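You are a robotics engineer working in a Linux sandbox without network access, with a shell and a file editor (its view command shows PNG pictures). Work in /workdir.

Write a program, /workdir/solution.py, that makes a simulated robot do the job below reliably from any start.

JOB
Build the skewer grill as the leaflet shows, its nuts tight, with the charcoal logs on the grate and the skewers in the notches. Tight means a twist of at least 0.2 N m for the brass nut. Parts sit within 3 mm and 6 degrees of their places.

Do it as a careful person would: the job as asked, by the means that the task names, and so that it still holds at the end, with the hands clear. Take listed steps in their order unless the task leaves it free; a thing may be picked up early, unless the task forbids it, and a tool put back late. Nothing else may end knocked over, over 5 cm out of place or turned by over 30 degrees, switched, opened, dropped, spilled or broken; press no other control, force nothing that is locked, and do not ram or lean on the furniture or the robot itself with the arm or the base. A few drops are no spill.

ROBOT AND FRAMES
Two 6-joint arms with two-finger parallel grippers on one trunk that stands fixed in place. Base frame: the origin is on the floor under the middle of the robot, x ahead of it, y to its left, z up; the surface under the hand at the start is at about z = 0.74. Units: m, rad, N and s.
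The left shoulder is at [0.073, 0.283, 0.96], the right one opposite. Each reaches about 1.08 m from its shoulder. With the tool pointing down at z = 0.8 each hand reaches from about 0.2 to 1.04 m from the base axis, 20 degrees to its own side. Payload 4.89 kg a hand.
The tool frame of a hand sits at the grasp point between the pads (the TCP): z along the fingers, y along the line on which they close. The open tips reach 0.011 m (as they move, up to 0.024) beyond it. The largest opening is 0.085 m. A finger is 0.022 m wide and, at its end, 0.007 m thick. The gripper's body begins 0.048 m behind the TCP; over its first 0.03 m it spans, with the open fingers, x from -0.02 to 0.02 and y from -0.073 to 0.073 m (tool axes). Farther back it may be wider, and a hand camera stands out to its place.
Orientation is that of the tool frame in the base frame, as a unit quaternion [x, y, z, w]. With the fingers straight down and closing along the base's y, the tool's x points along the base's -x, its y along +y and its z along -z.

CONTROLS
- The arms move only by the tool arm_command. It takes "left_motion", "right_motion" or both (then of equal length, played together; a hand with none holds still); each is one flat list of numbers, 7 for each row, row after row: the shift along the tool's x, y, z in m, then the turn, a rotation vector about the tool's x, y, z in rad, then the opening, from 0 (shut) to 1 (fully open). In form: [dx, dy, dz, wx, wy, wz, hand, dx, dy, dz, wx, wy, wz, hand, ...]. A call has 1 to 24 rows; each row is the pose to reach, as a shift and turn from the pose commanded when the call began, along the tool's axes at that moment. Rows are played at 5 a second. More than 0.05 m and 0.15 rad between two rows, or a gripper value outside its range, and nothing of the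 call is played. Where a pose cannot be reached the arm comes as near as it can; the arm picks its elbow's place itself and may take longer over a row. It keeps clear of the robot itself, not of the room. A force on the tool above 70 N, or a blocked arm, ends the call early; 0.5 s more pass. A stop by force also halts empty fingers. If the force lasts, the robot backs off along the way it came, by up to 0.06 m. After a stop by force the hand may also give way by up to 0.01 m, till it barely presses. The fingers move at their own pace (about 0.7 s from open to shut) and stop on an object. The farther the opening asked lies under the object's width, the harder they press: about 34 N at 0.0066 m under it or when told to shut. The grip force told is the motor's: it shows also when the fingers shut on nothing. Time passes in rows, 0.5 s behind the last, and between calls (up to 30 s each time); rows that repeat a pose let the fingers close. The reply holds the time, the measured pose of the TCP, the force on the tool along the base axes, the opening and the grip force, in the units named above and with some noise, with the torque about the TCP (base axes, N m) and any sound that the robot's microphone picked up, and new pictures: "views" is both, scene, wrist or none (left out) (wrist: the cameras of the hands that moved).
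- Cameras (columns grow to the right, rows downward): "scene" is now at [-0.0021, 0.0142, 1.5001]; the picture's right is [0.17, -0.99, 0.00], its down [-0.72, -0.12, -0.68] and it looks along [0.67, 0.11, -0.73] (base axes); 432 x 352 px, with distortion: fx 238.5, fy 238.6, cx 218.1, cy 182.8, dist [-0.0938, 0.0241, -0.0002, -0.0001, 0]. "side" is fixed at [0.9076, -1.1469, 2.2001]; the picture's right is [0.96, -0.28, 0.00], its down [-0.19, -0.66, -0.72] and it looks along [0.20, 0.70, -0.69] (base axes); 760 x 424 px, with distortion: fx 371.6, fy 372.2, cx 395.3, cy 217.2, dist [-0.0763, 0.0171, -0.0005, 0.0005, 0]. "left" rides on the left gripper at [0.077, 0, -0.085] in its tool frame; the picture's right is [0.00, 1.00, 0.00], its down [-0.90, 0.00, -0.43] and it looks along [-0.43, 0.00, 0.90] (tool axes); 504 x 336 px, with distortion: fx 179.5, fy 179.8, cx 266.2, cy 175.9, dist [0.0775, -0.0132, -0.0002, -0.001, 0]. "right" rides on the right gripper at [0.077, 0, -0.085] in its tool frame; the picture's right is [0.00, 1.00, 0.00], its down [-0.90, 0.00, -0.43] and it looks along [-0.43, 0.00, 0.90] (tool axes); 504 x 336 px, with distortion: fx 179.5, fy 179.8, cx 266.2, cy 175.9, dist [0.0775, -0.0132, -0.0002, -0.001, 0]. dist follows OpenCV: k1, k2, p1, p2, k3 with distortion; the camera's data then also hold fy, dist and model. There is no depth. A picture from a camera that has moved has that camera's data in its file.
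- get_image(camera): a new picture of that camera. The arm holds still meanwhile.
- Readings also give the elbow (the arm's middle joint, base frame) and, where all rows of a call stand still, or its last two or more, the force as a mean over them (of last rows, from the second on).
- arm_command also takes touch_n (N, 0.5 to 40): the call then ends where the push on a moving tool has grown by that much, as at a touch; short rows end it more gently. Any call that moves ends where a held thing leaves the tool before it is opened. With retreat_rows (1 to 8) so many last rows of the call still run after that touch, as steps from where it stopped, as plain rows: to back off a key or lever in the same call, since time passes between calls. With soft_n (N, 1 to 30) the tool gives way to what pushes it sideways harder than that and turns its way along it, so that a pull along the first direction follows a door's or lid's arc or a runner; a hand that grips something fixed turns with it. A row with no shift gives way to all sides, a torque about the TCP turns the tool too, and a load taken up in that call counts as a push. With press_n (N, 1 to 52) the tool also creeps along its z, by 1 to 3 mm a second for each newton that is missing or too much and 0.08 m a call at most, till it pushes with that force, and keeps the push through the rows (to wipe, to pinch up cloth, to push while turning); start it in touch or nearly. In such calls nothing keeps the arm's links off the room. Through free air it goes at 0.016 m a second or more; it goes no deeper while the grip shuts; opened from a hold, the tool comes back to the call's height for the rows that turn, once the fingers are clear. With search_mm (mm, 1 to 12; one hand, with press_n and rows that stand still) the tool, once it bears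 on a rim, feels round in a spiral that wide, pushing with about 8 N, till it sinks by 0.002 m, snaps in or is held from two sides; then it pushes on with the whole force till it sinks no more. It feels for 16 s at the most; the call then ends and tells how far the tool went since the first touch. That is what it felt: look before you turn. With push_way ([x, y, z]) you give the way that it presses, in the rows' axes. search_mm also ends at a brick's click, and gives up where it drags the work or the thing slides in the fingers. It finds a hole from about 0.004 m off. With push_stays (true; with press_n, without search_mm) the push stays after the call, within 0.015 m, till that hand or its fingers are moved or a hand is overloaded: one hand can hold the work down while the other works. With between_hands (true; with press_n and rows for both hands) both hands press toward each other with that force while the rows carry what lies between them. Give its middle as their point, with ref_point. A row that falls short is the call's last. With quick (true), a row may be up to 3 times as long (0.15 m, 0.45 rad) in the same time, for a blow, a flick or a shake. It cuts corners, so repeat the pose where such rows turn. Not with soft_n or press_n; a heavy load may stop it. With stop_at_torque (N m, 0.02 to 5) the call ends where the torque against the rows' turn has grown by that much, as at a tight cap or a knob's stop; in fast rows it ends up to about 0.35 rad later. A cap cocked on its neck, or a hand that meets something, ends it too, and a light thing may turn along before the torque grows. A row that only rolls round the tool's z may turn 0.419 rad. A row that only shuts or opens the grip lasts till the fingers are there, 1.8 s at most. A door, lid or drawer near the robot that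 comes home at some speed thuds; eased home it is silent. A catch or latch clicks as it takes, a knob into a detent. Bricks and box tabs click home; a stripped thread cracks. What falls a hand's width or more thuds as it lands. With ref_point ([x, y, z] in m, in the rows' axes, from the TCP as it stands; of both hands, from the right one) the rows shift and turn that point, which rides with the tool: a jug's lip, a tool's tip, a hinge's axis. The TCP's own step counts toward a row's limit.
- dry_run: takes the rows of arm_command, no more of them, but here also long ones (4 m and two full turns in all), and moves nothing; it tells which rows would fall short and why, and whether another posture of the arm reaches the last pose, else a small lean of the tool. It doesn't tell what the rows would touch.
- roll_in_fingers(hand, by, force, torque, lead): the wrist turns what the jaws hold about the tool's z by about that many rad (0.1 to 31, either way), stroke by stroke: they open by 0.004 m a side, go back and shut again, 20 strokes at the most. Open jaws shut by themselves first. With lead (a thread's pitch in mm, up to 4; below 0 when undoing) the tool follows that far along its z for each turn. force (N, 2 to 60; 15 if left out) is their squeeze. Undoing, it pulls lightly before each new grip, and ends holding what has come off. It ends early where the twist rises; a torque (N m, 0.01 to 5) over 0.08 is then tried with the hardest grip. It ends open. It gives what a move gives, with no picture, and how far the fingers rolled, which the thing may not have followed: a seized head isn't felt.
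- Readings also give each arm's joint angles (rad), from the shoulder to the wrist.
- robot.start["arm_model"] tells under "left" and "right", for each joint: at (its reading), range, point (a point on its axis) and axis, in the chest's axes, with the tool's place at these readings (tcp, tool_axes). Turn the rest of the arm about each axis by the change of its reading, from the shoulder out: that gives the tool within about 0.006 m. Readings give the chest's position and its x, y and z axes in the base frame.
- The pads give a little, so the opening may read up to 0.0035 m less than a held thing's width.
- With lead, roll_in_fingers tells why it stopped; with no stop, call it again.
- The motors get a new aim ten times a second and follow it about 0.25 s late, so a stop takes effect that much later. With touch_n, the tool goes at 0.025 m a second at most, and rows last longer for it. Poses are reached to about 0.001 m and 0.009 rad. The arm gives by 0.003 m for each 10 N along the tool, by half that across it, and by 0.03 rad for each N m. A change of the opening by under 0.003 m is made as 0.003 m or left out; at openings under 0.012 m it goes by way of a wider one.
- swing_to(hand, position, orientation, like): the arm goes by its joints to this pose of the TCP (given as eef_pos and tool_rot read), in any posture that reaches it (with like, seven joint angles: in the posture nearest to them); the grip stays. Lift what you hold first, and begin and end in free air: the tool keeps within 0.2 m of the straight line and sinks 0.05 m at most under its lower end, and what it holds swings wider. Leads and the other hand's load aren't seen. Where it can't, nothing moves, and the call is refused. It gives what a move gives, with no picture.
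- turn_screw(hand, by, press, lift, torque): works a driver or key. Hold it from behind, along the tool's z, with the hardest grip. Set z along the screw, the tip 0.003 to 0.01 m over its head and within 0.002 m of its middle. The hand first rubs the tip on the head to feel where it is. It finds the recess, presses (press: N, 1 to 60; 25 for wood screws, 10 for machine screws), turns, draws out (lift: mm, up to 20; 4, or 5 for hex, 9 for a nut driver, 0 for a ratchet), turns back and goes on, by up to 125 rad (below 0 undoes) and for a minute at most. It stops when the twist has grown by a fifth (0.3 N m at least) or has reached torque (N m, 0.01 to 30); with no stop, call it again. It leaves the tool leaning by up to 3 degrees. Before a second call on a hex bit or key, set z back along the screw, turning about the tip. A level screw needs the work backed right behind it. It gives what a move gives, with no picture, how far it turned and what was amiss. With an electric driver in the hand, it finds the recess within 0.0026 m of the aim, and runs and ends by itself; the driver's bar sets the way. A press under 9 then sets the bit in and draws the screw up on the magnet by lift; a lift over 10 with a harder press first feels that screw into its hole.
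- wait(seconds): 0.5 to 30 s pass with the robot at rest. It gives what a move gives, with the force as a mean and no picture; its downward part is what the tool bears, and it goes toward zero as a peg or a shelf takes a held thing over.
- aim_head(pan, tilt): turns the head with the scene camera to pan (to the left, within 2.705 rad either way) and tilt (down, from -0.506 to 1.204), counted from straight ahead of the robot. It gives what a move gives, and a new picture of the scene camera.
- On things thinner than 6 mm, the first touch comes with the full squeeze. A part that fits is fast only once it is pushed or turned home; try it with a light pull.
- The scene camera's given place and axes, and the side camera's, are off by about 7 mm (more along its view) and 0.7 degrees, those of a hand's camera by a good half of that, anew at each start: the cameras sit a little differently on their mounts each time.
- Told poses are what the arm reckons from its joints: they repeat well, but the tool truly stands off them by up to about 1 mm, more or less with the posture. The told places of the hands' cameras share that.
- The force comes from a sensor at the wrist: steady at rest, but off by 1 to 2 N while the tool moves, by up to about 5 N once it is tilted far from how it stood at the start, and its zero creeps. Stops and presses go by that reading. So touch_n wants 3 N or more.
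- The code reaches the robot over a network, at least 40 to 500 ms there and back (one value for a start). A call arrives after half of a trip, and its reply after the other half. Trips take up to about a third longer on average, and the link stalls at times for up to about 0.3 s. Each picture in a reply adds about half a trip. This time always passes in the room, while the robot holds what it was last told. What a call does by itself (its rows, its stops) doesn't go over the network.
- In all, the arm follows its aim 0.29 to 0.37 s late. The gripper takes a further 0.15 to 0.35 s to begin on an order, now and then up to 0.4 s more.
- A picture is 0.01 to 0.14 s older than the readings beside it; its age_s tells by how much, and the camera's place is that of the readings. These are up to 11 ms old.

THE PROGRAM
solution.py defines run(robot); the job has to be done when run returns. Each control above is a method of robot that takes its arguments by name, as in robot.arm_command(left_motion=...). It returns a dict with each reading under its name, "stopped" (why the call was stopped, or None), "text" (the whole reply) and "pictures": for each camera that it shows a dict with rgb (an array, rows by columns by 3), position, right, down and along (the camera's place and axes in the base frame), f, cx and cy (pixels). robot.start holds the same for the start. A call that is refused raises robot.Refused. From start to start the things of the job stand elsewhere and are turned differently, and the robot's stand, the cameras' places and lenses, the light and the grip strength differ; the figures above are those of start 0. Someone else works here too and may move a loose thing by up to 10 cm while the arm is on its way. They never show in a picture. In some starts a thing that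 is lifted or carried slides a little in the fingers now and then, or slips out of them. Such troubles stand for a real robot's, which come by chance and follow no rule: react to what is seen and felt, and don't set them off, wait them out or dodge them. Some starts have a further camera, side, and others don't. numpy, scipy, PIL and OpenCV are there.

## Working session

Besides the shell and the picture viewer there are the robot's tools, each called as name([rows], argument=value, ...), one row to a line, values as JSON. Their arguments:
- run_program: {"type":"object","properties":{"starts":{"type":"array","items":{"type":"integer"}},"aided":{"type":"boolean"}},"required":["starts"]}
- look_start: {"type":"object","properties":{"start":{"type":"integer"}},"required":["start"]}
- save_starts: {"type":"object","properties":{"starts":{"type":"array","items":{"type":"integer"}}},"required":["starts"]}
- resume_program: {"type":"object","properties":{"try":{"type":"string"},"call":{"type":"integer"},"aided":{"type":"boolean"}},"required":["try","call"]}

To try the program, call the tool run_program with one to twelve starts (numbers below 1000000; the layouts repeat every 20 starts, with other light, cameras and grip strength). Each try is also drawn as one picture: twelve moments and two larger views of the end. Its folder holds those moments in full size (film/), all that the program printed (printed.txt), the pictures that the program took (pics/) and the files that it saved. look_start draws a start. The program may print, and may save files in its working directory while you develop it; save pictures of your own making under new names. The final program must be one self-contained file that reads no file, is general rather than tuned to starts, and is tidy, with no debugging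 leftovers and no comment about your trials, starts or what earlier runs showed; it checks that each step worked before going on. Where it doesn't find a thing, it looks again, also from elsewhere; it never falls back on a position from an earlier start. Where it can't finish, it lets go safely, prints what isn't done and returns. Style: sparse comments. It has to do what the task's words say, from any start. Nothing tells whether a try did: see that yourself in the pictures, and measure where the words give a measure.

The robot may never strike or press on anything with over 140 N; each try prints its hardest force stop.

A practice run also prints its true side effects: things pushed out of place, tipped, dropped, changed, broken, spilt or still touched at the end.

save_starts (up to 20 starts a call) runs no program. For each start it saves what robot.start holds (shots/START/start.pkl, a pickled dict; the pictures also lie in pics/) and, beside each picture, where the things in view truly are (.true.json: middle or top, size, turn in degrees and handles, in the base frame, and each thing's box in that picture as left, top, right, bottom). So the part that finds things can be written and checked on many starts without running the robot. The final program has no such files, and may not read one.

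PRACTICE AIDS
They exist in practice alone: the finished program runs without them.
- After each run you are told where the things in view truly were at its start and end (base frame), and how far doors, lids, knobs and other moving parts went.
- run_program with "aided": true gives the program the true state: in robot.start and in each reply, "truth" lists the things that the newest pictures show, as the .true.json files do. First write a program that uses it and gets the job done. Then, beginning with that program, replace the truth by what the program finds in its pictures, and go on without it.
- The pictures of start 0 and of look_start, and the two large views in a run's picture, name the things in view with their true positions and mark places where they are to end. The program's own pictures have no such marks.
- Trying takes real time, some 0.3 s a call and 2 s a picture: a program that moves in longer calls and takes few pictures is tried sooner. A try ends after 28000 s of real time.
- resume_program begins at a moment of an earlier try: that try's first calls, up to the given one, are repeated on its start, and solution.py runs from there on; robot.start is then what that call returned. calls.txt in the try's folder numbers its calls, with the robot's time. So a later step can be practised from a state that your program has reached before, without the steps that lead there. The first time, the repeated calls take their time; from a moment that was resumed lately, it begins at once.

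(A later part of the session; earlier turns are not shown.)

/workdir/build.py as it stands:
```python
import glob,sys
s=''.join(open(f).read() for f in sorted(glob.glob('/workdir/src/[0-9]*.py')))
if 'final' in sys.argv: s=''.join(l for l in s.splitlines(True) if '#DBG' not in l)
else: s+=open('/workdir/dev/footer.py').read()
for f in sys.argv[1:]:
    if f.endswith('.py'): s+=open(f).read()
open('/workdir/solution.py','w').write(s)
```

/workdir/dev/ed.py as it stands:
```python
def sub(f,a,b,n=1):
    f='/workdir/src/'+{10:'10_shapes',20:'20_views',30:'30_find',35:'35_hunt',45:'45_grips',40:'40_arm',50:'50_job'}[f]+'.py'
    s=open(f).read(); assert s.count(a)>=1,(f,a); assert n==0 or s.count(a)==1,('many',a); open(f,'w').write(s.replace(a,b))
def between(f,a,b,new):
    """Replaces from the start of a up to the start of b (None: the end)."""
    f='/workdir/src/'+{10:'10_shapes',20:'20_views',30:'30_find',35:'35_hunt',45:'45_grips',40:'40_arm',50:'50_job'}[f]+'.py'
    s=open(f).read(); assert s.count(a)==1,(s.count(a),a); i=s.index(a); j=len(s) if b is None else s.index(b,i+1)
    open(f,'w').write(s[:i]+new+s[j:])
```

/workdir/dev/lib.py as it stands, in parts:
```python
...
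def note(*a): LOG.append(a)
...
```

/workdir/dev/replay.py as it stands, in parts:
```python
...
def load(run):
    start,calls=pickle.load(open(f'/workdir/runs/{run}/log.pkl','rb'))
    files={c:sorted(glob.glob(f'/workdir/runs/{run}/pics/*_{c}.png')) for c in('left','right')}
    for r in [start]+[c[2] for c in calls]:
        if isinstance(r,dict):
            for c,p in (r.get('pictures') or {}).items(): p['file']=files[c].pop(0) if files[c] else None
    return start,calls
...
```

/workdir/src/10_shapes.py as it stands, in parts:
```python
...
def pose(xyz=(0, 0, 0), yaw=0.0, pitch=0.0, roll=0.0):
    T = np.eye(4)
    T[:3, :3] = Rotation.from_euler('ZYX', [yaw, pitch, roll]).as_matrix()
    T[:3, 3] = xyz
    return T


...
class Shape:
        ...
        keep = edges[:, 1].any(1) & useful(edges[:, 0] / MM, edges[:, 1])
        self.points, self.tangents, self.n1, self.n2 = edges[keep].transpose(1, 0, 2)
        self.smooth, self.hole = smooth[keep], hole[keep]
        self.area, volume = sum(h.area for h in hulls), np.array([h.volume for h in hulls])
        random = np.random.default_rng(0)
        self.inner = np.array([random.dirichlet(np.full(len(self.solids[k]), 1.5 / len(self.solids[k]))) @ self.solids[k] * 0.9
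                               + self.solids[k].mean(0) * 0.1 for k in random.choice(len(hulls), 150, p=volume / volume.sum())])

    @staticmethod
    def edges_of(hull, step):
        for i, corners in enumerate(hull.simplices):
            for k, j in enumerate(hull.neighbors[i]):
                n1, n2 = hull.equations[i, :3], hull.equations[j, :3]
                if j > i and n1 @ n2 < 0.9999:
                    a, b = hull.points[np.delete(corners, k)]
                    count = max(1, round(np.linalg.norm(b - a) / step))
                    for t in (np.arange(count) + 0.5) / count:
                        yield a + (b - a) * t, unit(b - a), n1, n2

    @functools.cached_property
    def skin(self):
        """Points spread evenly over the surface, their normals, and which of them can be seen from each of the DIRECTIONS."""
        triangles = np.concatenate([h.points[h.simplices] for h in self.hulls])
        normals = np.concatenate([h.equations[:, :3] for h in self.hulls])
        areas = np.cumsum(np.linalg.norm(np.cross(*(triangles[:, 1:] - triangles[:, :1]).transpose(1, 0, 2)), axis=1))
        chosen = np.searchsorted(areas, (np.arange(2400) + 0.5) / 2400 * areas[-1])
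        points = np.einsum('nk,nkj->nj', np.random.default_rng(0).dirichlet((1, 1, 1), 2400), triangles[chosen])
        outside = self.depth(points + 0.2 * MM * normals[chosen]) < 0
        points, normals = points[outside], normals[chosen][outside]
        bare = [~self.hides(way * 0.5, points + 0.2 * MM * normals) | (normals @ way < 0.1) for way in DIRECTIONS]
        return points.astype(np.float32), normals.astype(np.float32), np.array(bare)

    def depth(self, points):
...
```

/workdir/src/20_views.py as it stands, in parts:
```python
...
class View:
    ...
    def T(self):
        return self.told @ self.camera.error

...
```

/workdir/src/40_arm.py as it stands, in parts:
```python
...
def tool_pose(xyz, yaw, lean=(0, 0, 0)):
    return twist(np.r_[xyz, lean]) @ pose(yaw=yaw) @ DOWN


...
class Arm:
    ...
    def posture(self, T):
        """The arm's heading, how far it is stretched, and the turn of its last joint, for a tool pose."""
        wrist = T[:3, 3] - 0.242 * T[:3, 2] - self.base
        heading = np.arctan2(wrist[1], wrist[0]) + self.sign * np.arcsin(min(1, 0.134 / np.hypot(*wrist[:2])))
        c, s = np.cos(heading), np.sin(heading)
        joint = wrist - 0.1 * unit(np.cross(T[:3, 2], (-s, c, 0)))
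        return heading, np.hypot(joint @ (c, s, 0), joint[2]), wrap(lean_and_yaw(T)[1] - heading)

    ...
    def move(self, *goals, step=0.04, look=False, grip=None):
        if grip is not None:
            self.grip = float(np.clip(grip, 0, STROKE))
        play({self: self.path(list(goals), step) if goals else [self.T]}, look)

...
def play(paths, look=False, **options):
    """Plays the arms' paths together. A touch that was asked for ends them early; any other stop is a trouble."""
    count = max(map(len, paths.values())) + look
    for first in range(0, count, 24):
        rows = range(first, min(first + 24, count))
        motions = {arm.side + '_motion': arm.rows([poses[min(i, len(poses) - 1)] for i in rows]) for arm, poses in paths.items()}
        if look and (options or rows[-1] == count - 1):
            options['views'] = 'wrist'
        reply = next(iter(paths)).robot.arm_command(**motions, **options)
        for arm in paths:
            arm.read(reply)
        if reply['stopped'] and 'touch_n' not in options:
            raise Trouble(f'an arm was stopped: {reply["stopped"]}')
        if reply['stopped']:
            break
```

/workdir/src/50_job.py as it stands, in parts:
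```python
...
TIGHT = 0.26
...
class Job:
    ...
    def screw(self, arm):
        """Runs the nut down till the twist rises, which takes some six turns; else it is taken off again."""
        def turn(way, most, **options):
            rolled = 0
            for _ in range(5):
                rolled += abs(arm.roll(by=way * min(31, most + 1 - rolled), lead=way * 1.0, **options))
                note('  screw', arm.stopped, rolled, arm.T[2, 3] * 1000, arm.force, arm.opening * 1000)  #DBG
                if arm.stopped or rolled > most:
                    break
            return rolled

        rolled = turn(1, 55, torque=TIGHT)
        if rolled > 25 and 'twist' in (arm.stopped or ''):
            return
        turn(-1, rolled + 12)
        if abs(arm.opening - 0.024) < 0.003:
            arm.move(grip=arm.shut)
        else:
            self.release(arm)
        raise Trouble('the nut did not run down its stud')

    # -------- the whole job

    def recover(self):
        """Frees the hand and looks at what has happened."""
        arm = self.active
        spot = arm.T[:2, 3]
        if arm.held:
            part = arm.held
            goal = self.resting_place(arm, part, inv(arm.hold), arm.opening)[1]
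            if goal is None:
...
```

```bash
cd /workdir && grep -v "hunt\|stays\|confirmed\| part \| frame \|held" runs/023_start11/notes.txt | cut -c1-150; python3 - <<'E'
import pickle,numpy as np
for run in('023_start11','021_start11'):
  calls=pickle.load(open(f'runs/{run}/log.pkl','rb'))[1]
  for n,(name,kw,r) in enumerate(calls,1):
    if name=='roll_in_fingers':
        s=kw['hand']; known = ('t:', 'left_', 'right_', 'left joints', 'right joints', 'chest', 'head pan')
        print(n,round(kw['by']),'t',r['t'],'z',r[s+'_eef_pos'][2],'F',r[s+'_force'],' / '.join(l for l in r['text'].split('\n') if not l.startswith(known))[:200])
E
```

```text
0 choose nut [615.6 259.6] (135.2, 58.0) 0.0485 left lean 0 gcost 0 open 55 roll 0
5   shut 24.3 [-0.1 0.1 0.6] [0.7 0.6 -0.0 -4.0 0.6 -0.6]
5   gripped [0.2 0.0 0.0 -0.0 -0.0 0.0]
12   off [-0.2 -0.8 15.0 2.1 2.6 0.0] (0, 0, 0)
13   in row 5 (left hand): TOUCH [-0.0 -0.7 5.9 2.1 2.6 0.0] [0.2 -0.8 0.1]
14   screw None 18 865 [0.7 -0.4 0.5] 37.8
15   screw None 33.7 862 [-0.3 0.0 0.1] 37.8
16   screw None 42.1 861 [0.1 0.0 0.3] 37.1
17   screw the twist at the wrist rose to the torque asked for 45.8 860 [-0.1 -0.2 0.6] 37.8
46 choose nut [631.1 -208.9] (135.2, -58.0) 0.234 left lean 0 gcost 0 open 55 roll 0
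51   shut 24 [-0.7 -0.5 0.9] [0.5 -0.0 -0.6 0.0 0.0 5.9]
51   gripped [-0.0 0.0 0.0 -0.0 0.0 -0.0]
55   off [0.1 0.2 15.0 1.4 1.4 0.0] (0, 0, 0)
56   in row 5 (left hand): TOUCH [-0.3 0.0 6.6 -2.7 -3.0 -0.0] [0.2 -0.9 1.6]
57   screw None 18 867 [0.5 0.4 0.2] 37.8
58   screw None 33.7 865 [-0.8 -0.5 -0.2] 37.8
59   screw None 42.3 865 [-0.7 -0.1 0.2] 37.8
60   screw None 55.6 865 [-0.1 -0.4 -0.1] 36.8
61   screw None 14.7 867 [-0.2 -0.4 0.1] 37.8
62   screw None 27.2 870 [-0.8 0.2 -0.2] 37.8
63   screw None 39.8 872 [-0.5 -0.5 0.0] 37.8
65 TROUBLE the nut did not run down its stud [797.4 123.1 877.2]
14 31 t 709.8 z 0.8649 F [0.7, -0.4, 0.5] fingers rolled: 17.977 / strokes: 7
15 31 t 774.4 z 0.8625 F [-0.3, 0.0, 0.1] fingers rolled: 15.708 / strokes: 6
16 22 t 835.8 z 0.8611 F [0.1, 0.0, 0.3] fingers rolled: 8.43 / strokes: 6
17 14 t 865.0 z 0.8595 F [-0.1, -0.2, 0.6] fingers rolled: 3.665 / strokes: 4 / stopped: the twist at the wrist rose to the torque asked for
57 31 t 999.1 z 0.8671 F [0.5, 0.4, 0.2] fingers rolled: 17.977 / strokes: 7
58 31 t 1063.2 z 0.8654 F [-0.8, -0.5, -0.2] fingers rolled: 15.708 / strokes: 6
59 22 t 1128.1 z 0.8653 F [-0.7, -0.1, 0.2] fingers rolled: 8.622 / strokes: 7
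60 14 t 1188.7 z 0.865 F [-0.1, -0.4, -0.1] fingers rolled: 13.265 / strokes: 5
61 -31 t 1253.3 z 0.8674 F [-0.2, -0.4, 0.1] fingers rolled: -14.678 / strokes: 6
62 -31 t 1316.7 z 0.8699 F [-0.8, 0.2, -0.2] fingers rolled: -12.566 / strokes: 5
63 -31 t 1380.1 z 0.8715 F [-0.5, -0.5, 0.0] fingers rolled: -12.566 / strokes: 5
64 -29 t 1412.6 z 0.8773 F [0.1, 0.1, -0.7] fingers rolled: -6.283 / strokes: 3 / stopped: it has come off its thread and is still held
11 31 t 706.8 z 0.8699 F [-0.4, 0.4, 0.3] fingers rolled: 17.977 / strokes: 7
12 31 t 770.9 z 0.8682 F [-0.4, 0.1, 0.0] fingers rolled: 15.708 / strokes: 6
13 22 t 820.2 z 0.8674 F [-0.5, -0.3, 0.5] fingers rolled: 8.308 / strokes: 5 / stopped: the twist at the wrist rose to the torque asked for
46 31 t 941.9 z 0.8666 F [-0.7, -0.3, 0.0] fingers rolled: 17.977 / strokes: 7
47 31 t 1006.0 z 0.8655 F [-0.1, -1.0, 0.3] fingers rolled: 15.708 / strokes: 6
48 22 t 1070.1 z 0.8648 F [0.0, -0.9, -0.7] fingers rolled: 8.133 / strokes: 7
49 14 t 1099.2 z 0.8646 F [-0.4, -0.9, -0.1] fingers rolled: 2.548 / strokes: 4 / stopped: the twist at the wrist rose to the torque asked for
66 31 t 1195.3 z 0.8643 F [-1.1, -1.0, 0.3] fingers rolled: 18.5 / strokes: 7
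67 31 t 1260.2 z 0.8606 F [-1.3, -1.0, 0.6] fingers rolled: 15.708 / strokes: 6
68 22 t 1342.7 z 0.8591 F [-0.8, -0.9, 0.6] fingers rolled: 7.697 / strokes: 9 / stopped: the twist at the wrist rose to the torque asked for
113 31 t 1520.1 z 0.8648 F [-1.0, -0.8, 0.9] fingers rolled: 18.675 / strokes: 7
114 31 t 1583.3 z 0.863 F [-0.9, -1.1, 0.3] fingers rolled: 15.708 / strokes: 6
115 22 t 1651.3 z 0.8625 F [-1.5, -1.2, 0.5] fingers rolled: 7.034 / strokes: 8 / stopped: the twist at the wrist rose to the torque asked for
```

```bash
cd /workdir && python3 - <<'E'
import pickle,numpy as np
for run in('023_start11','021_start11','018_start106'):
  st,calls=pickle.load(open(f'runs/{run}/log.pkl','rb')); out=[]
  for n,(name,kw,r) in enumerate(calls,1):
    if name=='roll_in_fingers':
        s=kw['hand']; out.append('%d:%.2f>%.2f'%(n,calls[n-2][2][s+'_joint angles'][-1],r[s+'_joint angles'][-1]))
  print(run,' '.join(out))
print(st['arm_model']['left']['range'])
calls=pickle.load(open(f'runs/023_start11/log.pkl','rb'))[1]
print({c[2]['stopped'] for c in calls if 'stop_at_torque' in c[1]})
E
```

```text
023_start11 14:-0.37>-2.65 15:-2.65>-2.63 16:-2.63>0.26 17:0.26>-0.29 57:-0.40>-2.65 58:-2.65>-2.65 59:-2.65>-1.87 60:-1.87>-2.54 61:-2.54>2.70 62:2.70>2.69 63:2.69>2.69 64:2.69>2.69
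021_start11 11:-0.37>-2.62 12:-2.62>-2.62 13:-2.62>-1.50 46:-0.39>-2.65 47:-2.65>-2.65 48:-2.65>-0.33 49:-0.33>0.15 66:-0.21>2.58 67:2.58>2.58 68:2.58>-1.63 113:-0.26>2.72 114:2.72>2.71 115:2.71>0.69
018_start106 253:0.06>-2.56 254:-2.56>-2.56 255:-2.56>0.59 256:0.59>0.54 257:0.54>0.19 258:0.19>2.66 259:2.66>2.65 260:2.65>2.65 261:2.65>2.63 303:0.06>-2.56 304:-2.56>-2.56 305:-2.56>-0.83 321:-0.15>2.65 322:2.65>2.65 323:2.65>-1.49 350:-0.21>2.59 351:2.59>2.59 352:2.59>-2.41 368:-2.03>-2.55 369:-2.55>-2.55 370:-2.55>-2.48 371:-2.48>-1.05
[[-2.96706, 2.96706], [-1.65806, 1.95477], [0.0, 0.0], [0.03491, 2.86234], [-1.15192, 4.76475], [-2.96706, 2.96706], [-3.05433, 3.05433]]
{None, 'stopped in row 3 (left hand): the torque grew by the amount asked; the commanded pose is now the measured one', 'stopped in row 4 (left hand): the torque grew by the amount asked; the commanded pose is now the measured one'}
```

```bash
cd /workdir/dev && python3 - <<'E'
from ed import *
sub(50,'''        rolled = turn(1, 55, torque=TIGHT)
        if rolled > 25 and 'twist' in (arm.stopped or ''):
''','''        rolled = turn(1, 48, torque=TIGHT)
        if rolled > 25 and ('twist' in (arm.stopped or '') or self.stands_twist(arm)):
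''')
sub(50,'''    # -------- the whole job
''','''    @staticmethod
    def stands_twist(arm):
        """Weak fingers can roll round a tight nut without feeling it. Short, slow turns in the full grip tell."""
        spot, wide = arm.T[:3, 3], arm.opening
        for roll in np.arange(8) * 0.1:
            arm.move(tool_pose(spot, arm.posture(arm.T)[0] + roll))
            arm.move(grip=0)
            play({arm: [arm.T @ pose(yaw=0.008 * k) for k in range(1, 25)]}, stop_at_torque=0.9 * TIGHT)
            tight = 'torque grew' in (arm.stopped or '')
            note('  twist', tight, arm.stopped)  #DBG
            arm.move(grip=wide)
            if tight:
                return True
        return False

    # -------- the whole job
''')
sub(40,'''A touch that was asked for ends them early; any other stop is a trouble.''','''A stop that was asked for ends them early; any other is a trouble.''')
sub(40,"if reply['stopped'] and 'touch_n' not in options:","if reply['stopped'] and not options.keys() & {'touch_n', 'stop_at_torque'}:")
E
cd .. && printf '\nSTEPS = 2\n_roll = Arm.roll\ndef _roll2(s, **o):\n    r = _roll(s, **o)\n    if o["by"] > 0 and s.stopped: s.stopped = "other"\n    return r\nArm.roll = _roll2\n' > dev/exp_twist2.py && python3 dev/mkresume.py 011_start11 221 dev/exp_twist2.py
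```

```text
(no output)
```

resume_program(try="011_start11", call=221)

```text
start 11: the program ran to its end; ended at 1187 s after 62 calls; force stops 0; side effects: none; picture: runs/024_start11/film.png
truly, at the start (base frame, m): skewer grill frame middle [0.729, -0.007, 0.793], turned -95.0 degrees; long firebrick middle [0.544, 0.232, 0.77], turned -96.0 degrees; long firebrick middle [0.513, 0.377, 0.77], turned 102.0 degrees; long firebrick middle [0.646, 0.178, 0.77], turned 7.0 degrees; long firebrick middle [0.756, 0.247, 0.77], turned -33.0 degrees; short firebrick middle [1.007, 0.274, 0.77], turned 166.0 degrees; short firebrick middle [0.581, 0.418, 0.77], turned -120.0 degrees; fire grate middle [0.787, -0.214, 0.749], turned -2.0 degrees; charcoal log middle [0.685, 0.366, 0.754], turned 126.0 degrees; charcoal log middle [0.863, 0.289, 0.754], turned -31.0 degrees; charcoal log middle [0.82, 0.388, 0.754], turned -50.0 degrees; notched rail middle [0.547, -0.035, 0.751], turned -89.0 degrees; notched rail middle [0.609, -0.011, 0.751], turned -90.0 degrees; chicken skewer middle [0.753, -0.332, 0.759], turned -86.0 degrees; chicken skewer middle [0.757, -0.383, 0.759], turned -84.0 degrees; chicken skewer middle [0.761, -0.434, 0.759], turned -87.0 degrees
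truly, at the end (base frame, m): skewer grill frame middle [0.729, -0.007, 0.793], turned -95.0 degrees; long firebrick middle [0.782, -0.076, 0.799], turned -95.0 degrees; long firebrick middle [0.791, 0.051, 0.799], turned 85.0 degrees; long firebrick middle [0.677, 0.061, 0.799], turned 85.0 degrees; long firebrick middle [0.666, -0.066, 0.799], turned -95.0 degrees; short firebrick middle [0.718, -0.142, 0.799], turned 176.0 degrees; short firebrick middle [0.741, 0.127, 0.799], turned 175.0 degrees; fire grate middle [0.729, -0.007, 0.778], turned 85.0 degrees; charcoal log middle [0.723, -0.078, 0.801], turned 84.0 degrees; charcoal log middle [0.729, -0.007, 0.801], turned -85.0 degrees; charcoal log middle [0.735, 0.063, 0.801], turned -93.0 degrees; notched rail middle [0.672, -0.003, 0.84], turned -95.0 degrees; notched rail middle [0.787, -0.012, 0.84], turned -95.0 degrees; chicken skewer middle [0.753, -0.332, 0.759], turned -86.0 degrees; chicken skewer middle [0.757, -0.383, 0.759], turned -84.0 degrees; chicken skewer middle [0.761, -0.434, 0.759], turned -87.0 degrees
Not in place: 2 x nut, 4 x skewer.
```

```bash
cd /workdir && grep "twist\|screw\|TROUBLE" runs/024_start11/notes.txt | tail -30; python3 build.py && wc -l solution.py && ls runs | tail -8 && cat build.py
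```

```text
13   screw None 18 865 [0.5 -0.4 -0.1] 37.8
14   screw None 33.7 862 [-0.9 -0.8 0.5] 37.8
15   screw other 41.5 862 [0.0 -0.5 -0.5] 37.8
18   twist False None
22   twist False None
26   twist False None
30   twist True row 8 (left hand): the torque grew by the amount asked; the commanded pose is now the measured one
44   screw None 18 865 [-1.0 -0.5 0.1] 37.8
45   screw None 33.7 864 [0.0 -0.1 0.2] 37.8
46   screw None 41.8 863 [-0.2 -0.9 0.1] 37.8
47   screw None 49 863 [-0.2 -0.5 -0.1] 36.8
50   twist False None
54   twist False None
58   twist True row 13 (left hand): the torque grew by the amount asked; the commanded pose is now the measured one
1915 solution.py
019_start109
019_start110
020_start106
020_start110
021_start11
022_start100
023_start11
024_start11
import glob,sys
s=''.join(open(f).read() for f in sorted(glob.glob('/workdir/src/[0-9]*.py')))
if 'final' in sys.argv: s=''.join(l for l in s.splitlines(True) if '#DBG' not in l)
else: s+=open('/workdir/dev/footer.py').read()
for f in sys.argv[1:]:
    if f.endswith('.py'): s+=open(f).read()
open('/workdir/solution.py','w').write(s)
```

run_program(starts=[202,205,208,211,212,213,214,215])

```text
start 202: the program ran to its end; ended at 1623 s after 353 calls; force stops 0; side effects: none; picture: runs/025_start202/film.png
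truly, at the start (base frame, m): skewer grill frame middle [0.71, -0.06, 0.793], turned -90.0 degrees; long firebrick middle [0.475, 0.393, 0.77], turned 109.0 degrees; long firebrick middle [0.874, 0.126, 0.77], turned -41.0 degrees; long firebrick middle [0.649, 0.204, 0.77], turned -116.0 degrees; long firebrick middle [0.741, 0.165, 0.77], turned 95.0 degrees; short firebrick middle [0.56, 0.211, 0.77], turned 103.0 degrees; short firebrick middle [0.641, 0.417, 0.77], turned 48.0 degrees; fire grate middle [0.642, -0.277, 0.749], turned -4.0 degrees; charcoal log middle [0.637, 0.309, 0.754], turned 87.0 degrees; charcoal log middle [0.797, 0.232, 0.754], turned -53.0 degrees; charcoal log middle [0.845, 0.346, 0.754], turned -22.0 degrees; notched rail middle [0.47, -0.096, 0.751], turned -88.0 degrees; notched rail middle [0.535, -0.066, 0.751], turned -90.0 degrees; chicken skewer middle [0.698, -0.409, 0.759], turned -114.0 degrees; chicken skewer middle [0.677, -0.455, 0.759], turned -112.0 degrees; chicken skewer middle [0.657, -0.502, 0.759], turned -116.0 degrees
truly, at the end (base frame, m): skewer grill frame middle [0.71, -0.06, 0.793], turned -90.0 degrees; long firebrick middle [0.768, 0.004, 0.799], turned 90.0 degrees; long firebrick middle [0.652, -0.124, 0.799], turned -90.0 degrees; long firebrick middle [0.768, -0.123, 0.799], turned -90.0 degrees; long firebrick middle [0.651, 0.002, 0.799], turned 89.0 degrees; short firebrick middle [0.71, -0.195, 0.799], turned 0.0 degrees; short firebrick middle [0.71, 0.075, 0.799], turned 0.0 degrees; fire grate middle [0.71, -0.06, 0.778], turned 89.0 degrees; charcoal log middle [0.709, 0.01, 0.801], turned -90.0 degrees; charcoal log middle [0.71, -0.13, 0.801], turned 89.0 degrees; charcoal log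 middle [0.71, -0.06, 0.801], turned -88.0 degrees; notched rail middle [0.768, -0.06, 0.84], turned -90.0 degrees; notched rail middle [0.652, -0.061, 0.84], turned -90.0 degrees; chicken skewer middle [0.71, -0.038, 0.842], turned -90.0 degrees; chicken skewer middle [0.71, -0.129, 0.842], turned -90.0 degrees; chicken skewer middle [0.71, -0.084, 0.842], turned -90.0 degrees
The grill is built.

start 205: the program ran to its end; ended at 1737 s after 402 calls; force stops 0; side effects: none; picture: runs/025_start205/film.png
truly, at the start (base frame, m): skewer grill frame middle [0.71, 0.09, 0.793], turned -90.0 degrees; long firebrick middle [0.557, 0.411, 0.77], turned -110.0 degrees; long firebrick middle [0.598, 0.19, 0.77], turned 111.0 degrees; long firebrick middle [0.662, 0.35, 0.77], turned 83.0 degrees; long firebrick middle [0.803, 0.364, 0.77], turned -126.0 degrees; short firebrick middle [0.481, 0.507, 0.77], turned 60.0 degrees; short firebrick middle [0.453, 0.235, 0.77], turned 101.0 degrees; fire grate middle [0.622, -0.125, 0.749], turned -5.0 degrees; charcoal log middle [0.645, 0.471, 0.754], turned 84.0 degrees; charcoal log middle [0.711, 0.507, 0.754], turned -57.0 degrees; charcoal log middle [0.804, 0.487, 0.754], turned -62.0 degrees; notched rail middle [0.5, 0.085, 0.751], turned -91.0 degrees; notched rail middle [0.539, 0.09, 0.751], turned -90.0 degrees; chicken skewer middle [0.622, -0.249, 0.759], turned -71.0 degrees; chicken skewer middle [0.638, -0.297, 0.759], turned -69.0 degrees; chicken skewer middle [0.655, -0.345, 0.759], turned -73.0 degrees
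truly, at the end (base frame, m): skewer grill frame middle [0.71, 0.09, 0.793], turned -90.0 degrees; long firebrick middle [0.651, 0.154, 0.799], turned -90.0 degrees; long firebrick middle [0.768, 0.026, 0.799], turned 90.0 degrees; long firebrick middle [0.652, 0.027, 0.799], turned 90.0 degrees; long firebrick middle [0.768, 0.153, 0.799], turned -90.0 degrees; short firebrick middle [0.71, -0.046, 0.799], turned 0.0 degrees; short firebrick middle [0.71, 0.224, 0.799], turned 0.0 degrees; fire grate middle [0.71, 0.089, 0.778], turned 90.0 degrees; charcoal log middle [0.71, 0.161, 0.801], turned -90.0 degrees; charcoal log middle [0.709, 0.09, 0.801], turned -89.0 degrees; charcoal log middle [0.71, 0.019, 0.801], turned 90.0 degrees; notched rail middle [0.651, 0.09, 0.84], turned -90.0 degrees; notched rail middle [0.768, 0.09, 0.84], turned -90.0 degrees; chicken skewer middle [0.71, 0.159, 0.842], turned -90.0 degrees; chicken skewer middle [0.71, 0.067, 0.842], turned -89.0 degrees; chicken skewer middle [0.71, 0.021, 0.842], turned -90.0 degrees
The grill is built.

start 208: the program ran to its end; ended at 1635 s after 348 calls; force stops 0; side effects: none; picture: runs/025_start208/film.png
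truly, at the start (base frame, m): skewer grill frame middle [0.671, 0.151, 0.793], turned 169.0 degrees; long firebrick middle [0.423, 0.395, 0.77], turned 85.0 degrees; long firebrick middle [0.531, 0.351, 0.77], turned 106.0 degrees; long firebrick middle [0.595, 0.343, 0.77], turned -87.0 degrees; long firebrick middle [0.718, 0.328, 0.77], turned -27.0 degrees; short firebrick middle [0.512, 0.484, 0.77], turned 139.0 degrees; short firebrick middle [0.796, 0.437, 0.77], turned -121.0 degrees; fire grate middle [0.58, -0.12, 0.749], turned 0.0 degrees; charcoal log middle [0.59, 0.459, 0.754], turned 80.0 degrees; charcoal log middle [0.657, 0.506, 0.754], turned -31.0 degrees; charcoal log middle [0.705, 0.423, 0.754], turned -62.0 degrees; notched rail middle [0.434, 0.073, 0.751], turned -96.0 degrees; notched rail middle [0.489, 0.09, 0.751], turned -90.0 degrees; chicken skewer middle [0.608, -0.247, 0.759], turned -124.0 degrees; chicken skewer middle [0.579, -0.29, 0.759], turned -122.0 degrees; chicken skewer middle [0.551, -0.332, 0.759], turned -125.0 degrees
truly, at the end (base frame, m): skewer grill frame middle [0.671, 0.151, 0.793], turned 169.0 degrees; long firebrick middle [0.597, 0.106, 0.799], turned -11.0 degrees; long firebrick middle [0.745, 0.195, 0.799], turned 169.0 degrees; long firebrick middle [0.722, 0.082, 0.799], turned 168.0 degrees; long firebrick middle [0.62, 0.22, 0.799], turned -12.0 degrees; short firebrick middle [0.538, 0.179, 0.799], turned 79.0 degrees; short firebrick middle [0.803, 0.125, 0.799], turned -101.0 degrees; fire grate middle [0.671, 0.151, 0.778], turned -11.0 degrees; charcoal log middle [0.602, 0.166, 0.801], turned -13.0 degrees; charcoal log middle [0.74, 0.138, 0.801], turned 171.0 degrees; charcoal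 log middle [0.671, 0.151, 0.801], turned -21.0 degrees; notched rail middle [0.683, 0.207, 0.84], turned -11.0 degrees; notched rail middle [0.66, 0.095, 0.84], turned -11.0 degrees; chicken skewer middle [0.648, 0.156, 0.842], turned -11.0 degrees; chicken skewer middle [0.694, 0.146, 0.842], turned -11.0 degrees; chicken skewer middle [0.603, 0.165, 0.842], turned -11.0 degrees
The grill is built.

start 211: the program ran to its end; ended at 1910 s after 451 calls; force stops 0; side effects: none; picture: runs/025_start211/film.png
truly, at the start (base frame, m): skewer grill frame middle [0.729, -0.007, 0.793], turned -95.0 degrees; long firebrick middle [0.544, 0.232, 0.77], turned -96.0 degrees; long firebrick middle [0.513, 0.377, 0.77], turned 102.0 degrees; long firebrick middle [0.646, 0.178, 0.77], turned 7.0 degrees; long firebrick middle [0.756, 0.247, 0.77], turned -33.0 degrees; short firebrick middle [1.007, 0.274, 0.77], turned 166.0 degrees; short firebrick middle [0.581, 0.418, 0.77], turned -120.0 degrees; fire grate middle [0.787, -0.214, 0.749], turned -2.0 degrees; charcoal log middle [0.685, 0.366, 0.754], turned 126.0 degrees; charcoal log middle [0.863, 0.289, 0.754], turned -31.0 degrees; charcoal log middle [0.82, 0.388, 0.754], turned -50.0 degrees; notched rail middle [0.547, -0.035, 0.751], turned -89.0 degrees; notched rail middle [0.609, -0.011, 0.751], turned -90.0 degrees; chicken skewer middle [0.753, -0.332, 0.759], turned -86.0 degrees; chicken skewer middle [0.757, -0.383, 0.759], turned -84.0 degrees; chicken skewer middle [0.761, -0.434, 0.759], turned -87.0 degrees
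truly, at the end (base frame, m): skewer grill frame middle [0.729, -0.007, 0.793], turned -95.0 degrees; long firebrick middle [0.78, -0.076, 0.799], turned -95.0 degrees; long firebrick middle [0.677, 0.061, 0.799], turned 85.0 degrees; long firebrick middle [0.792, 0.051, 0.799], turned -95.0 degrees; long firebrick middle [0.665, -0.065, 0.799], turned -96.0 degrees; short firebrick middle [0.717, -0.142, 0.799], turned 176.0 degrees; short firebrick middle [0.74, 0.127, 0.799], turned 175.0 degrees; fire grate middle [0.728, -0.007, 0.778], turned 85.0 degrees; charcoal log middle [0.722, -0.077, 0.801], turned 91.0 degrees; charcoal log middle [0.729, -0.007, 0.801], turned -173.0 degrees; charcoal log middle [0.735, 0.063, 0.801], turned -100.0 degrees; notched rail middle [0.671, -0.002, 0.84], turned -95.0 degrees; notched rail middle [0.786, -0.012, 0.84], turned -95.0 degrees; chicken skewer middle [0.723, -0.075, 0.842], turned -95.0 degrees; chicken skewer middle [0.726, -0.031, 0.842], turned -95.0 degrees; chicken skewer middle [0.735, 0.061, 0.842], turned -95.0 degrees
The grill is built.

start 212: the program ran to its end; ended at 1800 s after 385 calls; force stops 0; side effects: none; picture: runs/025_start212/film.png
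truly, at the start (base frame, m): skewer grill frame middle [0.623, 0.09, 0.793], turned -101.0 degrees; long firebrick middle [0.6, 0.351, 0.77], turned 150.0 degrees; long firebrick middle [0.695, 0.348, 0.77], turned -75.0 degrees; long firebrick middle [0.83, 0.387, 0.77], turned -32.0 degrees; long firebrick middle [0.777, 0.548, 0.77], turned 23.0 degrees; short firebrick middle [0.505, 0.465, 0.77], turned -168.0 degrees; short firebrick middle [0.465, 0.55, 0.77], turned 122.0 degrees; fire grate middle [0.596, -0.12, 0.749], turned 0.0 degrees; charcoal log middle [0.59, 0.471, 0.754], turned 79.0 degrees; charcoal log middle [0.657, 0.502, 0.754], turned -41.0 degrees; charcoal log middle [0.714, 0.456, 0.754], turned -49.0 degrees; notched rail middle [0.445, 0.094, 0.751], turned -89.0 degrees; notched rail middle [0.492, 0.104, 0.751], turned -90.0 degrees; chicken skewer middle [0.611, -0.195, 0.759], turned -89.0 degrees; chicken skewer middle [0.612, -0.246, 0.759], turned -87.0 degrees; chicken skewer middle [0.614, -0.297, 0.759], turned -90.0 degrees
truly, at the end (base frame, m): skewer grill frame middle [0.623, 0.09, 0.793], turned -101.0 degrees; long firebrick middle [0.667, 0.016, 0.799], turned 79.0 degrees; long firebrick middle [0.693, 0.142, 0.799], turned -101.0 degrees; long firebrick middle [0.578, 0.163, 0.799], turned -101.0 degrees; long firebrick middle [0.554, 0.04, 0.799], turned -101.0 degrees; short firebrick middle [0.648, 0.223, 0.799], turned 169.0 degrees; short firebrick middle [0.597, -0.042, 0.799], turned -11.0 degrees; fire grate middle [0.622, 0.09, 0.778], turned 79.0 degrees; charcoal log middle [0.636, 0.159, 0.801], turned -100.0 degrees; charcoal log middle [0.622, 0.09, 0.801], turned 73.0 degrees; charcoal log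 middle [0.609, 0.022, 0.801], turned 78.0 degrees; notched rail middle [0.566, 0.102, 0.84], turned -101.0 degrees; notched rail middle [0.68, 0.08, 0.84], turned -101.0 degrees; chicken skewer middle [0.636, 0.159, 0.842], turned -101.0 degrees; chicken skewer middle [0.627, 0.114, 0.842], turned -101.0 degrees; chicken skewer middle [0.619, 0.068, 0.842], turned -101.0 degrees
The grill is built.

start 213: the program ran to its end; ended at 1651 s after 384 calls; force stops 0; side effects: none; picture: runs/025_start213/film.png
truly, at the start (base frame, m): skewer grill frame middle [0.844, 0.085, 0.793], turned 94.0 degrees; long firebrick middle [0.656, 0.524, 0.77], turned -96.0 degrees; long firebrick middle [0.789, 0.552, 0.77], turned -162.0 degrees; long firebrick middle [0.594, 0.522, 0.77], turned -97.0 degrees; long firebrick middle [0.961, 0.395, 0.77], turned -135.0 degrees; short firebrick middle [0.817, 0.351, 0.77], turned 97.0 degrees; short firebrick middle [0.633, 0.383, 0.77], turned -17.0 degrees; fire grate middle [0.748, -0.135, 0.749], turned -2.0 degrees; charcoal log middle [0.742, 0.425, 0.754], turned 97.0 degrees; charcoal log middle [0.794, 0.443, 0.754], turned -48.0 degrees; charcoal log middle [0.901, 0.494, 0.754], turned -75.0 degrees; notched rail middle [0.576, 0.039, 0.751], turned 94.0 degrees; notched rail middle [0.652, 0.07, 0.751], turned -92.0 degrees; chicken skewer middle [0.717, -0.25, 0.759], turned -94.0 degrees; chicken skewer middle [0.714, -0.301, 0.759], turned -92.0 degrees; chicken skewer middle [0.711, -0.352, 0.759], turned -95.0 degrees
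truly, at the end (base frame, m): skewer grill frame middle [0.803, 0.082, 0.793], turned 95.0 degrees; long firebrick middle [0.74, 0.141, 0.799], turned -84.0 degrees; long firebrick middle [0.75, 0.014, 0.799], turned 95.0 degrees; long firebrick middle [0.855, 0.15, 0.799], turned -85.0 degrees; long firebrick middle [0.866, 0.024, 0.799], turned 95.0 degrees; short firebrick middle [0.814, -0.053, 0.799], turned 5.0 degrees; short firebrick middle [0.79, 0.217, 0.799], turned 6.0 degrees; fire grate middle [0.802, 0.082, 0.778], turned -85.0 degrees; charcoal log middle [0.803, 0.082, 0.801], turned -117.0 degrees; charcoal log middle [0.809, 0.011, 0.801], turned 99.0 degrees; charcoal log middle [0.797, 0.151, 0.801], turned -93.0 degrees; notched rail middle [0.744, 0.077, 0.84], turned 95.0 degrees; notched rail middle [0.861, 0.087, 0.84], turned -85.0 degrees; chicken skewer middle [0.805, 0.058, 0.842], turned -85.0 degrees; chicken skewer middle [0.797, 0.15, 0.842], turned -85.0 degrees; chicken skewer middle [0.809, 0.013, 0.842], turned -85.0 degrees
The grill is built.

start 214: the program ran to its end; ended at 2052 s after 491 calls; force stops 0; side effects: none; picture: runs/025_start214/film.png
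truly, at the start (base frame, m): skewer grill frame middle [0.81, 0.09, 0.793], turned -90.0 degrees; long firebrick middle [0.621, 0.341, 0.77], turned -67.0 degrees; long firebrick middle [0.773, 0.583, 0.77], turned -140.0 degrees; long firebrick middle [0.962, 0.445, 0.77], turned 63.0 degrees; long firebrick middle [0.819, 0.336, 0.77], turned 117.0 degrees; short firebrick middle [0.649, 0.529, 0.77], turned -41.0 degrees; short firebrick middle [0.733, 0.303, 0.77], turned -81.0 degrees; fire grate middle [0.804, -0.123, 0.749], turned 2.0 degrees; charcoal log middle [0.73, 0.432, 0.754], turned 75.0 degrees; charcoal log middle [0.787, 0.472, 0.754], turned -45.0 degrees; charcoal log middle [0.849, 0.482, 0.754], turned -88.0 degrees; notched rail middle [0.58, 0.055, 0.751], turned -88.0 degrees; notched rail middle [0.63, 0.09, 0.751], turned -91.0 degrees; chicken skewer middle [0.808, -0.2, 0.759], turned -88.0 degrees; chicken skewer middle [0.81, -0.251, 0.759], turned -87.0 degrees; chicken skewer middle [0.811, -0.302, 0.759], turned -90.0 degrees
truly, at the end (base frame, m): skewer grill frame middle [0.81, 0.09, 0.793], turned -90.0 degrees; long firebrick middle [0.751, 0.153, 0.799], turned -90.0 degrees; long firebrick middle [0.752, 0.026, 0.799], turned 90.0 degrees; long firebrick middle [0.868, 0.153, 0.799], turned 90.0 degrees; long firebrick middle [0.867, 0.026, 0.799], turned 90.0 degrees; short firebrick middle [0.809, 0.224, 0.799], turned 0.0 degrees; short firebrick middle [0.809, -0.045, 0.799], turned -180.0 degrees; fire grate middle [0.81, 0.089, 0.778], turned 90.0 degrees; charcoal log middle [0.81, 0.089, 0.801], turned 0.0 degrees; charcoal log middle [0.81, 0.02, 0.801], turned 96.0 degrees; charcoal log middle [0.81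, 0.161, 0.801], turned -93.0 degrees; notched rail middle [0.752, 0.089, 0.84], turned -90.0 degrees; notched rail middle [0.868, 0.089, 0.84], turned -90.0 degrees; chicken skewer middle [0.81, 0.112, 0.842], turned -90.0 degrees; chicken skewer middle [0.81, 0.158, 0.842], turned -90.0 degrees; chicken skewer middle [0.81, 0.067, 0.842], turned -90.0 degrees
The grill is built.

start 215: the program ran to its end; ended at 651 s after 175 calls; force stops 0; side effects: none; picture: runs/025_start215/film.png
truly, at the start (base frame, m): skewer grill frame middle [0.619, 0.15, 0.793], turned -92.0 degrees; long firebrick middle [0.403, 0.415, 0.77], turned -78.0 degrees; long firebrick middle [0.622, 0.645, 0.77], turned 112.0 degrees; long firebrick middle [0.493, 0.399, 0.77], turned 34.0 degrees; long firebrick middle [0.72, 0.395, 0.77], turned 149.0 degrees; short firebrick middle [0.46, 0.545, 0.77], turned -173.0 degrees; short firebrick middle [0.346, 0.37, 0.77], turned 92.0 degrees; fire grate middle [0.647, -0.069, 0.749], turned 1.0 degrees; charcoal log middle [0.539, 0.528, 0.754], turned 92.0 degrees; charcoal log middle [0.604, 0.472, 0.754], turned -48.0 degrees; charcoal log middle [0.728, 0.488, 0.754], turned -78.0 degrees; notched rail middle [0.363, 0.156, 0.751], turned -91.0 degrees; notched rail middle [0.429, 0.151, 0.751], turned -90.0 degrees; chicken skewer middle [0.501, -0.162, 0.759], turned -99.0 degrees; chicken skewer middle [0.493, -0.212, 0.759], turned -97.0 degrees; chicken skewer middle [0.485, -0.262, 0.759], turned -101.0 degrees
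truly, at the end (base frame, m): skewer grill frame middle [0.619, 0.15, 0.793], turned -92.0 degrees; long firebrick middle [0.68, 0.211, 0.799], turned -92.0 degrees; long firebrick middle [0.622, 0.645, 0.77], turned 112.0 degrees; long firebrick middle [0.675, 0.084, 0.799], turned -92.0 degrees; long firebrick middle [0.559, 0.088, 0.799], turned 88.0 degrees; short firebrick middle [0.46, 0.545, 0.77], turned -173.0 degrees; short firebrick middle [0.346, 0.37, 0.77], turned 92.0 degrees; fire grate middle [0.619, 0.15, 0.778], turned 88.0 degrees; charcoal log middle [0.621, 0.22, 0.801], turned -106.0 degrees; charcoal log middle [0.619, 0.15, 0.801], turned -129.0 degrees; charcoal log middle [0.617, 0.079, 0.801], turned 99.0 degrees; notched rail middle [0.363, 0.156, 0.751], turned -91.0 degrees; notched rail middle [0.429, 0.151, 0.751], turned -90.0 degrees; chicken skewer middle [0.501, -0.162, 0.759], turned -99.0 degrees; chicken skewer middle [0.493, -0.212, 0.759], turned -97.0 degrees; chicken skewer middle [0.485, -0.262, 0.759], turned -101.0 degrees
Stopped: a long brick cannot be found.
Not in place: 1 x long brick, 2 x short brick, 2 x rail, 4 x nut, 4 x skewer.
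```

```bash
cd /workdir && for s in 202 205 208 211 212 213 214 215; do echo "== $s"; grep "TROUBLE\|UNPLACED\|shift\|REFUSED\|slide" runs/025_start$s/notes.txt | cut -c1-200; done
```

```text
== 202
105 TROUBLE the long brick is not where it was [474.4 392.4 899.0]
== 205
28 TROUBLE the grate is not where it was [587.0 -122.0 792.5]
170 TROUBLE the short brick has slipped out of the fingers [452.6 234.8 829.3]
174 shift short brick [488.3 242.4 753.0] up [0.0 -100.0 0.0] to [510.0 -130.0 784.5] [100.0 0.0 0.0] 10.8 0.657 left w 60 85.2 tool [-21.7 67.3 -70.7]
188 shift short brick [540.4 -134.7 784.5] up [100.0 -0.0 0.0] to [570.0 -160.0 800.0] [0.0 0.0 -100.0] 2.57 0.699 left w 18 48 tool [70.7 0.4 -70.7]
276 TROUBLE the nut has slipped out of the fingers [823.3 272.1 796.8]
== 208
57 TROUBLE the log is not where it was [705.0 423.0 806.9]
151 UNPLACED log (-70.5, 0, 47.0, 0)
213 UNPLACED log (-70.5, 0, 47.0, 0)
== 211
153 TROUBLE the short brick has slipped out of the fingers [739.8 129.0 922.0]
159 shift short brick [699.8 156.2 770.0] up [0.0 -0.0 100.0] to [750.0 230.0 740.0] [0.0 0.0 100.0] 0.861 0.922 left w 18 48 tool [0.0 0.0 -100.0]
223 TROUBLE the rail has slipped out of the fingers [605.5 -8.6 802.5]
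270 TROUBLE the nut has slipped out of the fingers [632.8 -193.7 902.3]
279 TROUBLE the nut lies the other way up [556.6 -188.9 793.2]
283 shift nut [557.5 -189.1 747.1] up [-0.0 0.0 -100.0] to [563.3 -8.1 755.1] [94.4 -26.5 -19.8] 13.6 0.111 right w 25 55 tool [5.9 -41.8 -90.6]
297 shift nut [566.8 -12.8 752.5] up [-86.6 -50.0 -0.0] to [577.1 -10.0 752.5] [-86.6 -50.0 0.0] 8 0.0752 right w 14.2 44.2 tool [-0.0 0.0 -100.0]
311 shift nut [570.6 -9.7 752.5] up [70.7 -70.7 -0.0] to [569.6 -8.5 741.5] [15.8 -15.8 97.5] 3.08 0.175 right w 25 55 tool [60.2 1.7 -79.9]
356 shift nut [895.9 13.2 747.1] up [0.0 -0.0 100.0] to [570.0 -10.0 740.0] [0.0 0.0 100.0] 1.35 0.111 right w 25 55 tool [13.5 15.8 -97.8]
== 212
248 TROUBLE the nut has slipped out of the fingers [476.0 308.9 795.7]
258 TROUBLE the nut has slipped out of the fingers [476.2 307.7 796.8]
== 213
26 shift nut [727.9 75.1 747.1] up [0.0 0.0 100.0] to [630.0 290.0 740.0] [0.0 0.0 100.0] 0.3 1.03 left w 25 55 tool [-0.0 0.0 -100.0]
40 shift nut [721.9 188.0 747.1] up [0.0 -0.0 100.0] to [900.0 -340.0 740.0] [0.0 0.0 100.0] 2.3 1.86 right w 25 55 tool [0.0 0.0 -100.0]
== 214
33 TROUBLE the grate does not sit in the fingers as it should [808.9 55.0 886.1]
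67 TROUBLE the log has slipped out of the fingers [736.3 411.9 903.1]
194 TROUBLE the long brick does not go into its place [867.5 25.5 864.1]
322 TROUBLE the nut has slipped out of the fingers [740.3 -104.7 901.7]
332 shift nut [646.8 -151.6 752.5] up [0.0 -100.0 -0.0] to [627.6 -8.6 742.5] [0.0 -38.9 92.1] 3.11 0.25 left w 25 55 tool [49.7 34.0 -79.9]
341 TROUBLE the nut has slipped out of the fingers [622.2 -5.1 868.8]
348 TROUBLE the nut lies the other way up [588.1 22.7 793.2]
352 shift nut [588.7 24.2 747.1] up [-0.0 -0.0 -100.0] to [625.0 -14.9 755.1] [94.4 -26.5 -19.8] 13.6 0.242 right w 25 55 tool [41.2 9.4 -90.6]
366 shift nut [625.3 -9.0 752.5] up [25.9 -96.6 -0.0] to [627.3 -9.6 742.5] [14.9 -36.0 92.1] 4.39 0.25 right w 25 45 tool [-38.4 -21.2 -89.9]
== 215
119 TROUBLE the long brick is not where it was [403.0 412.4 899.5]
```

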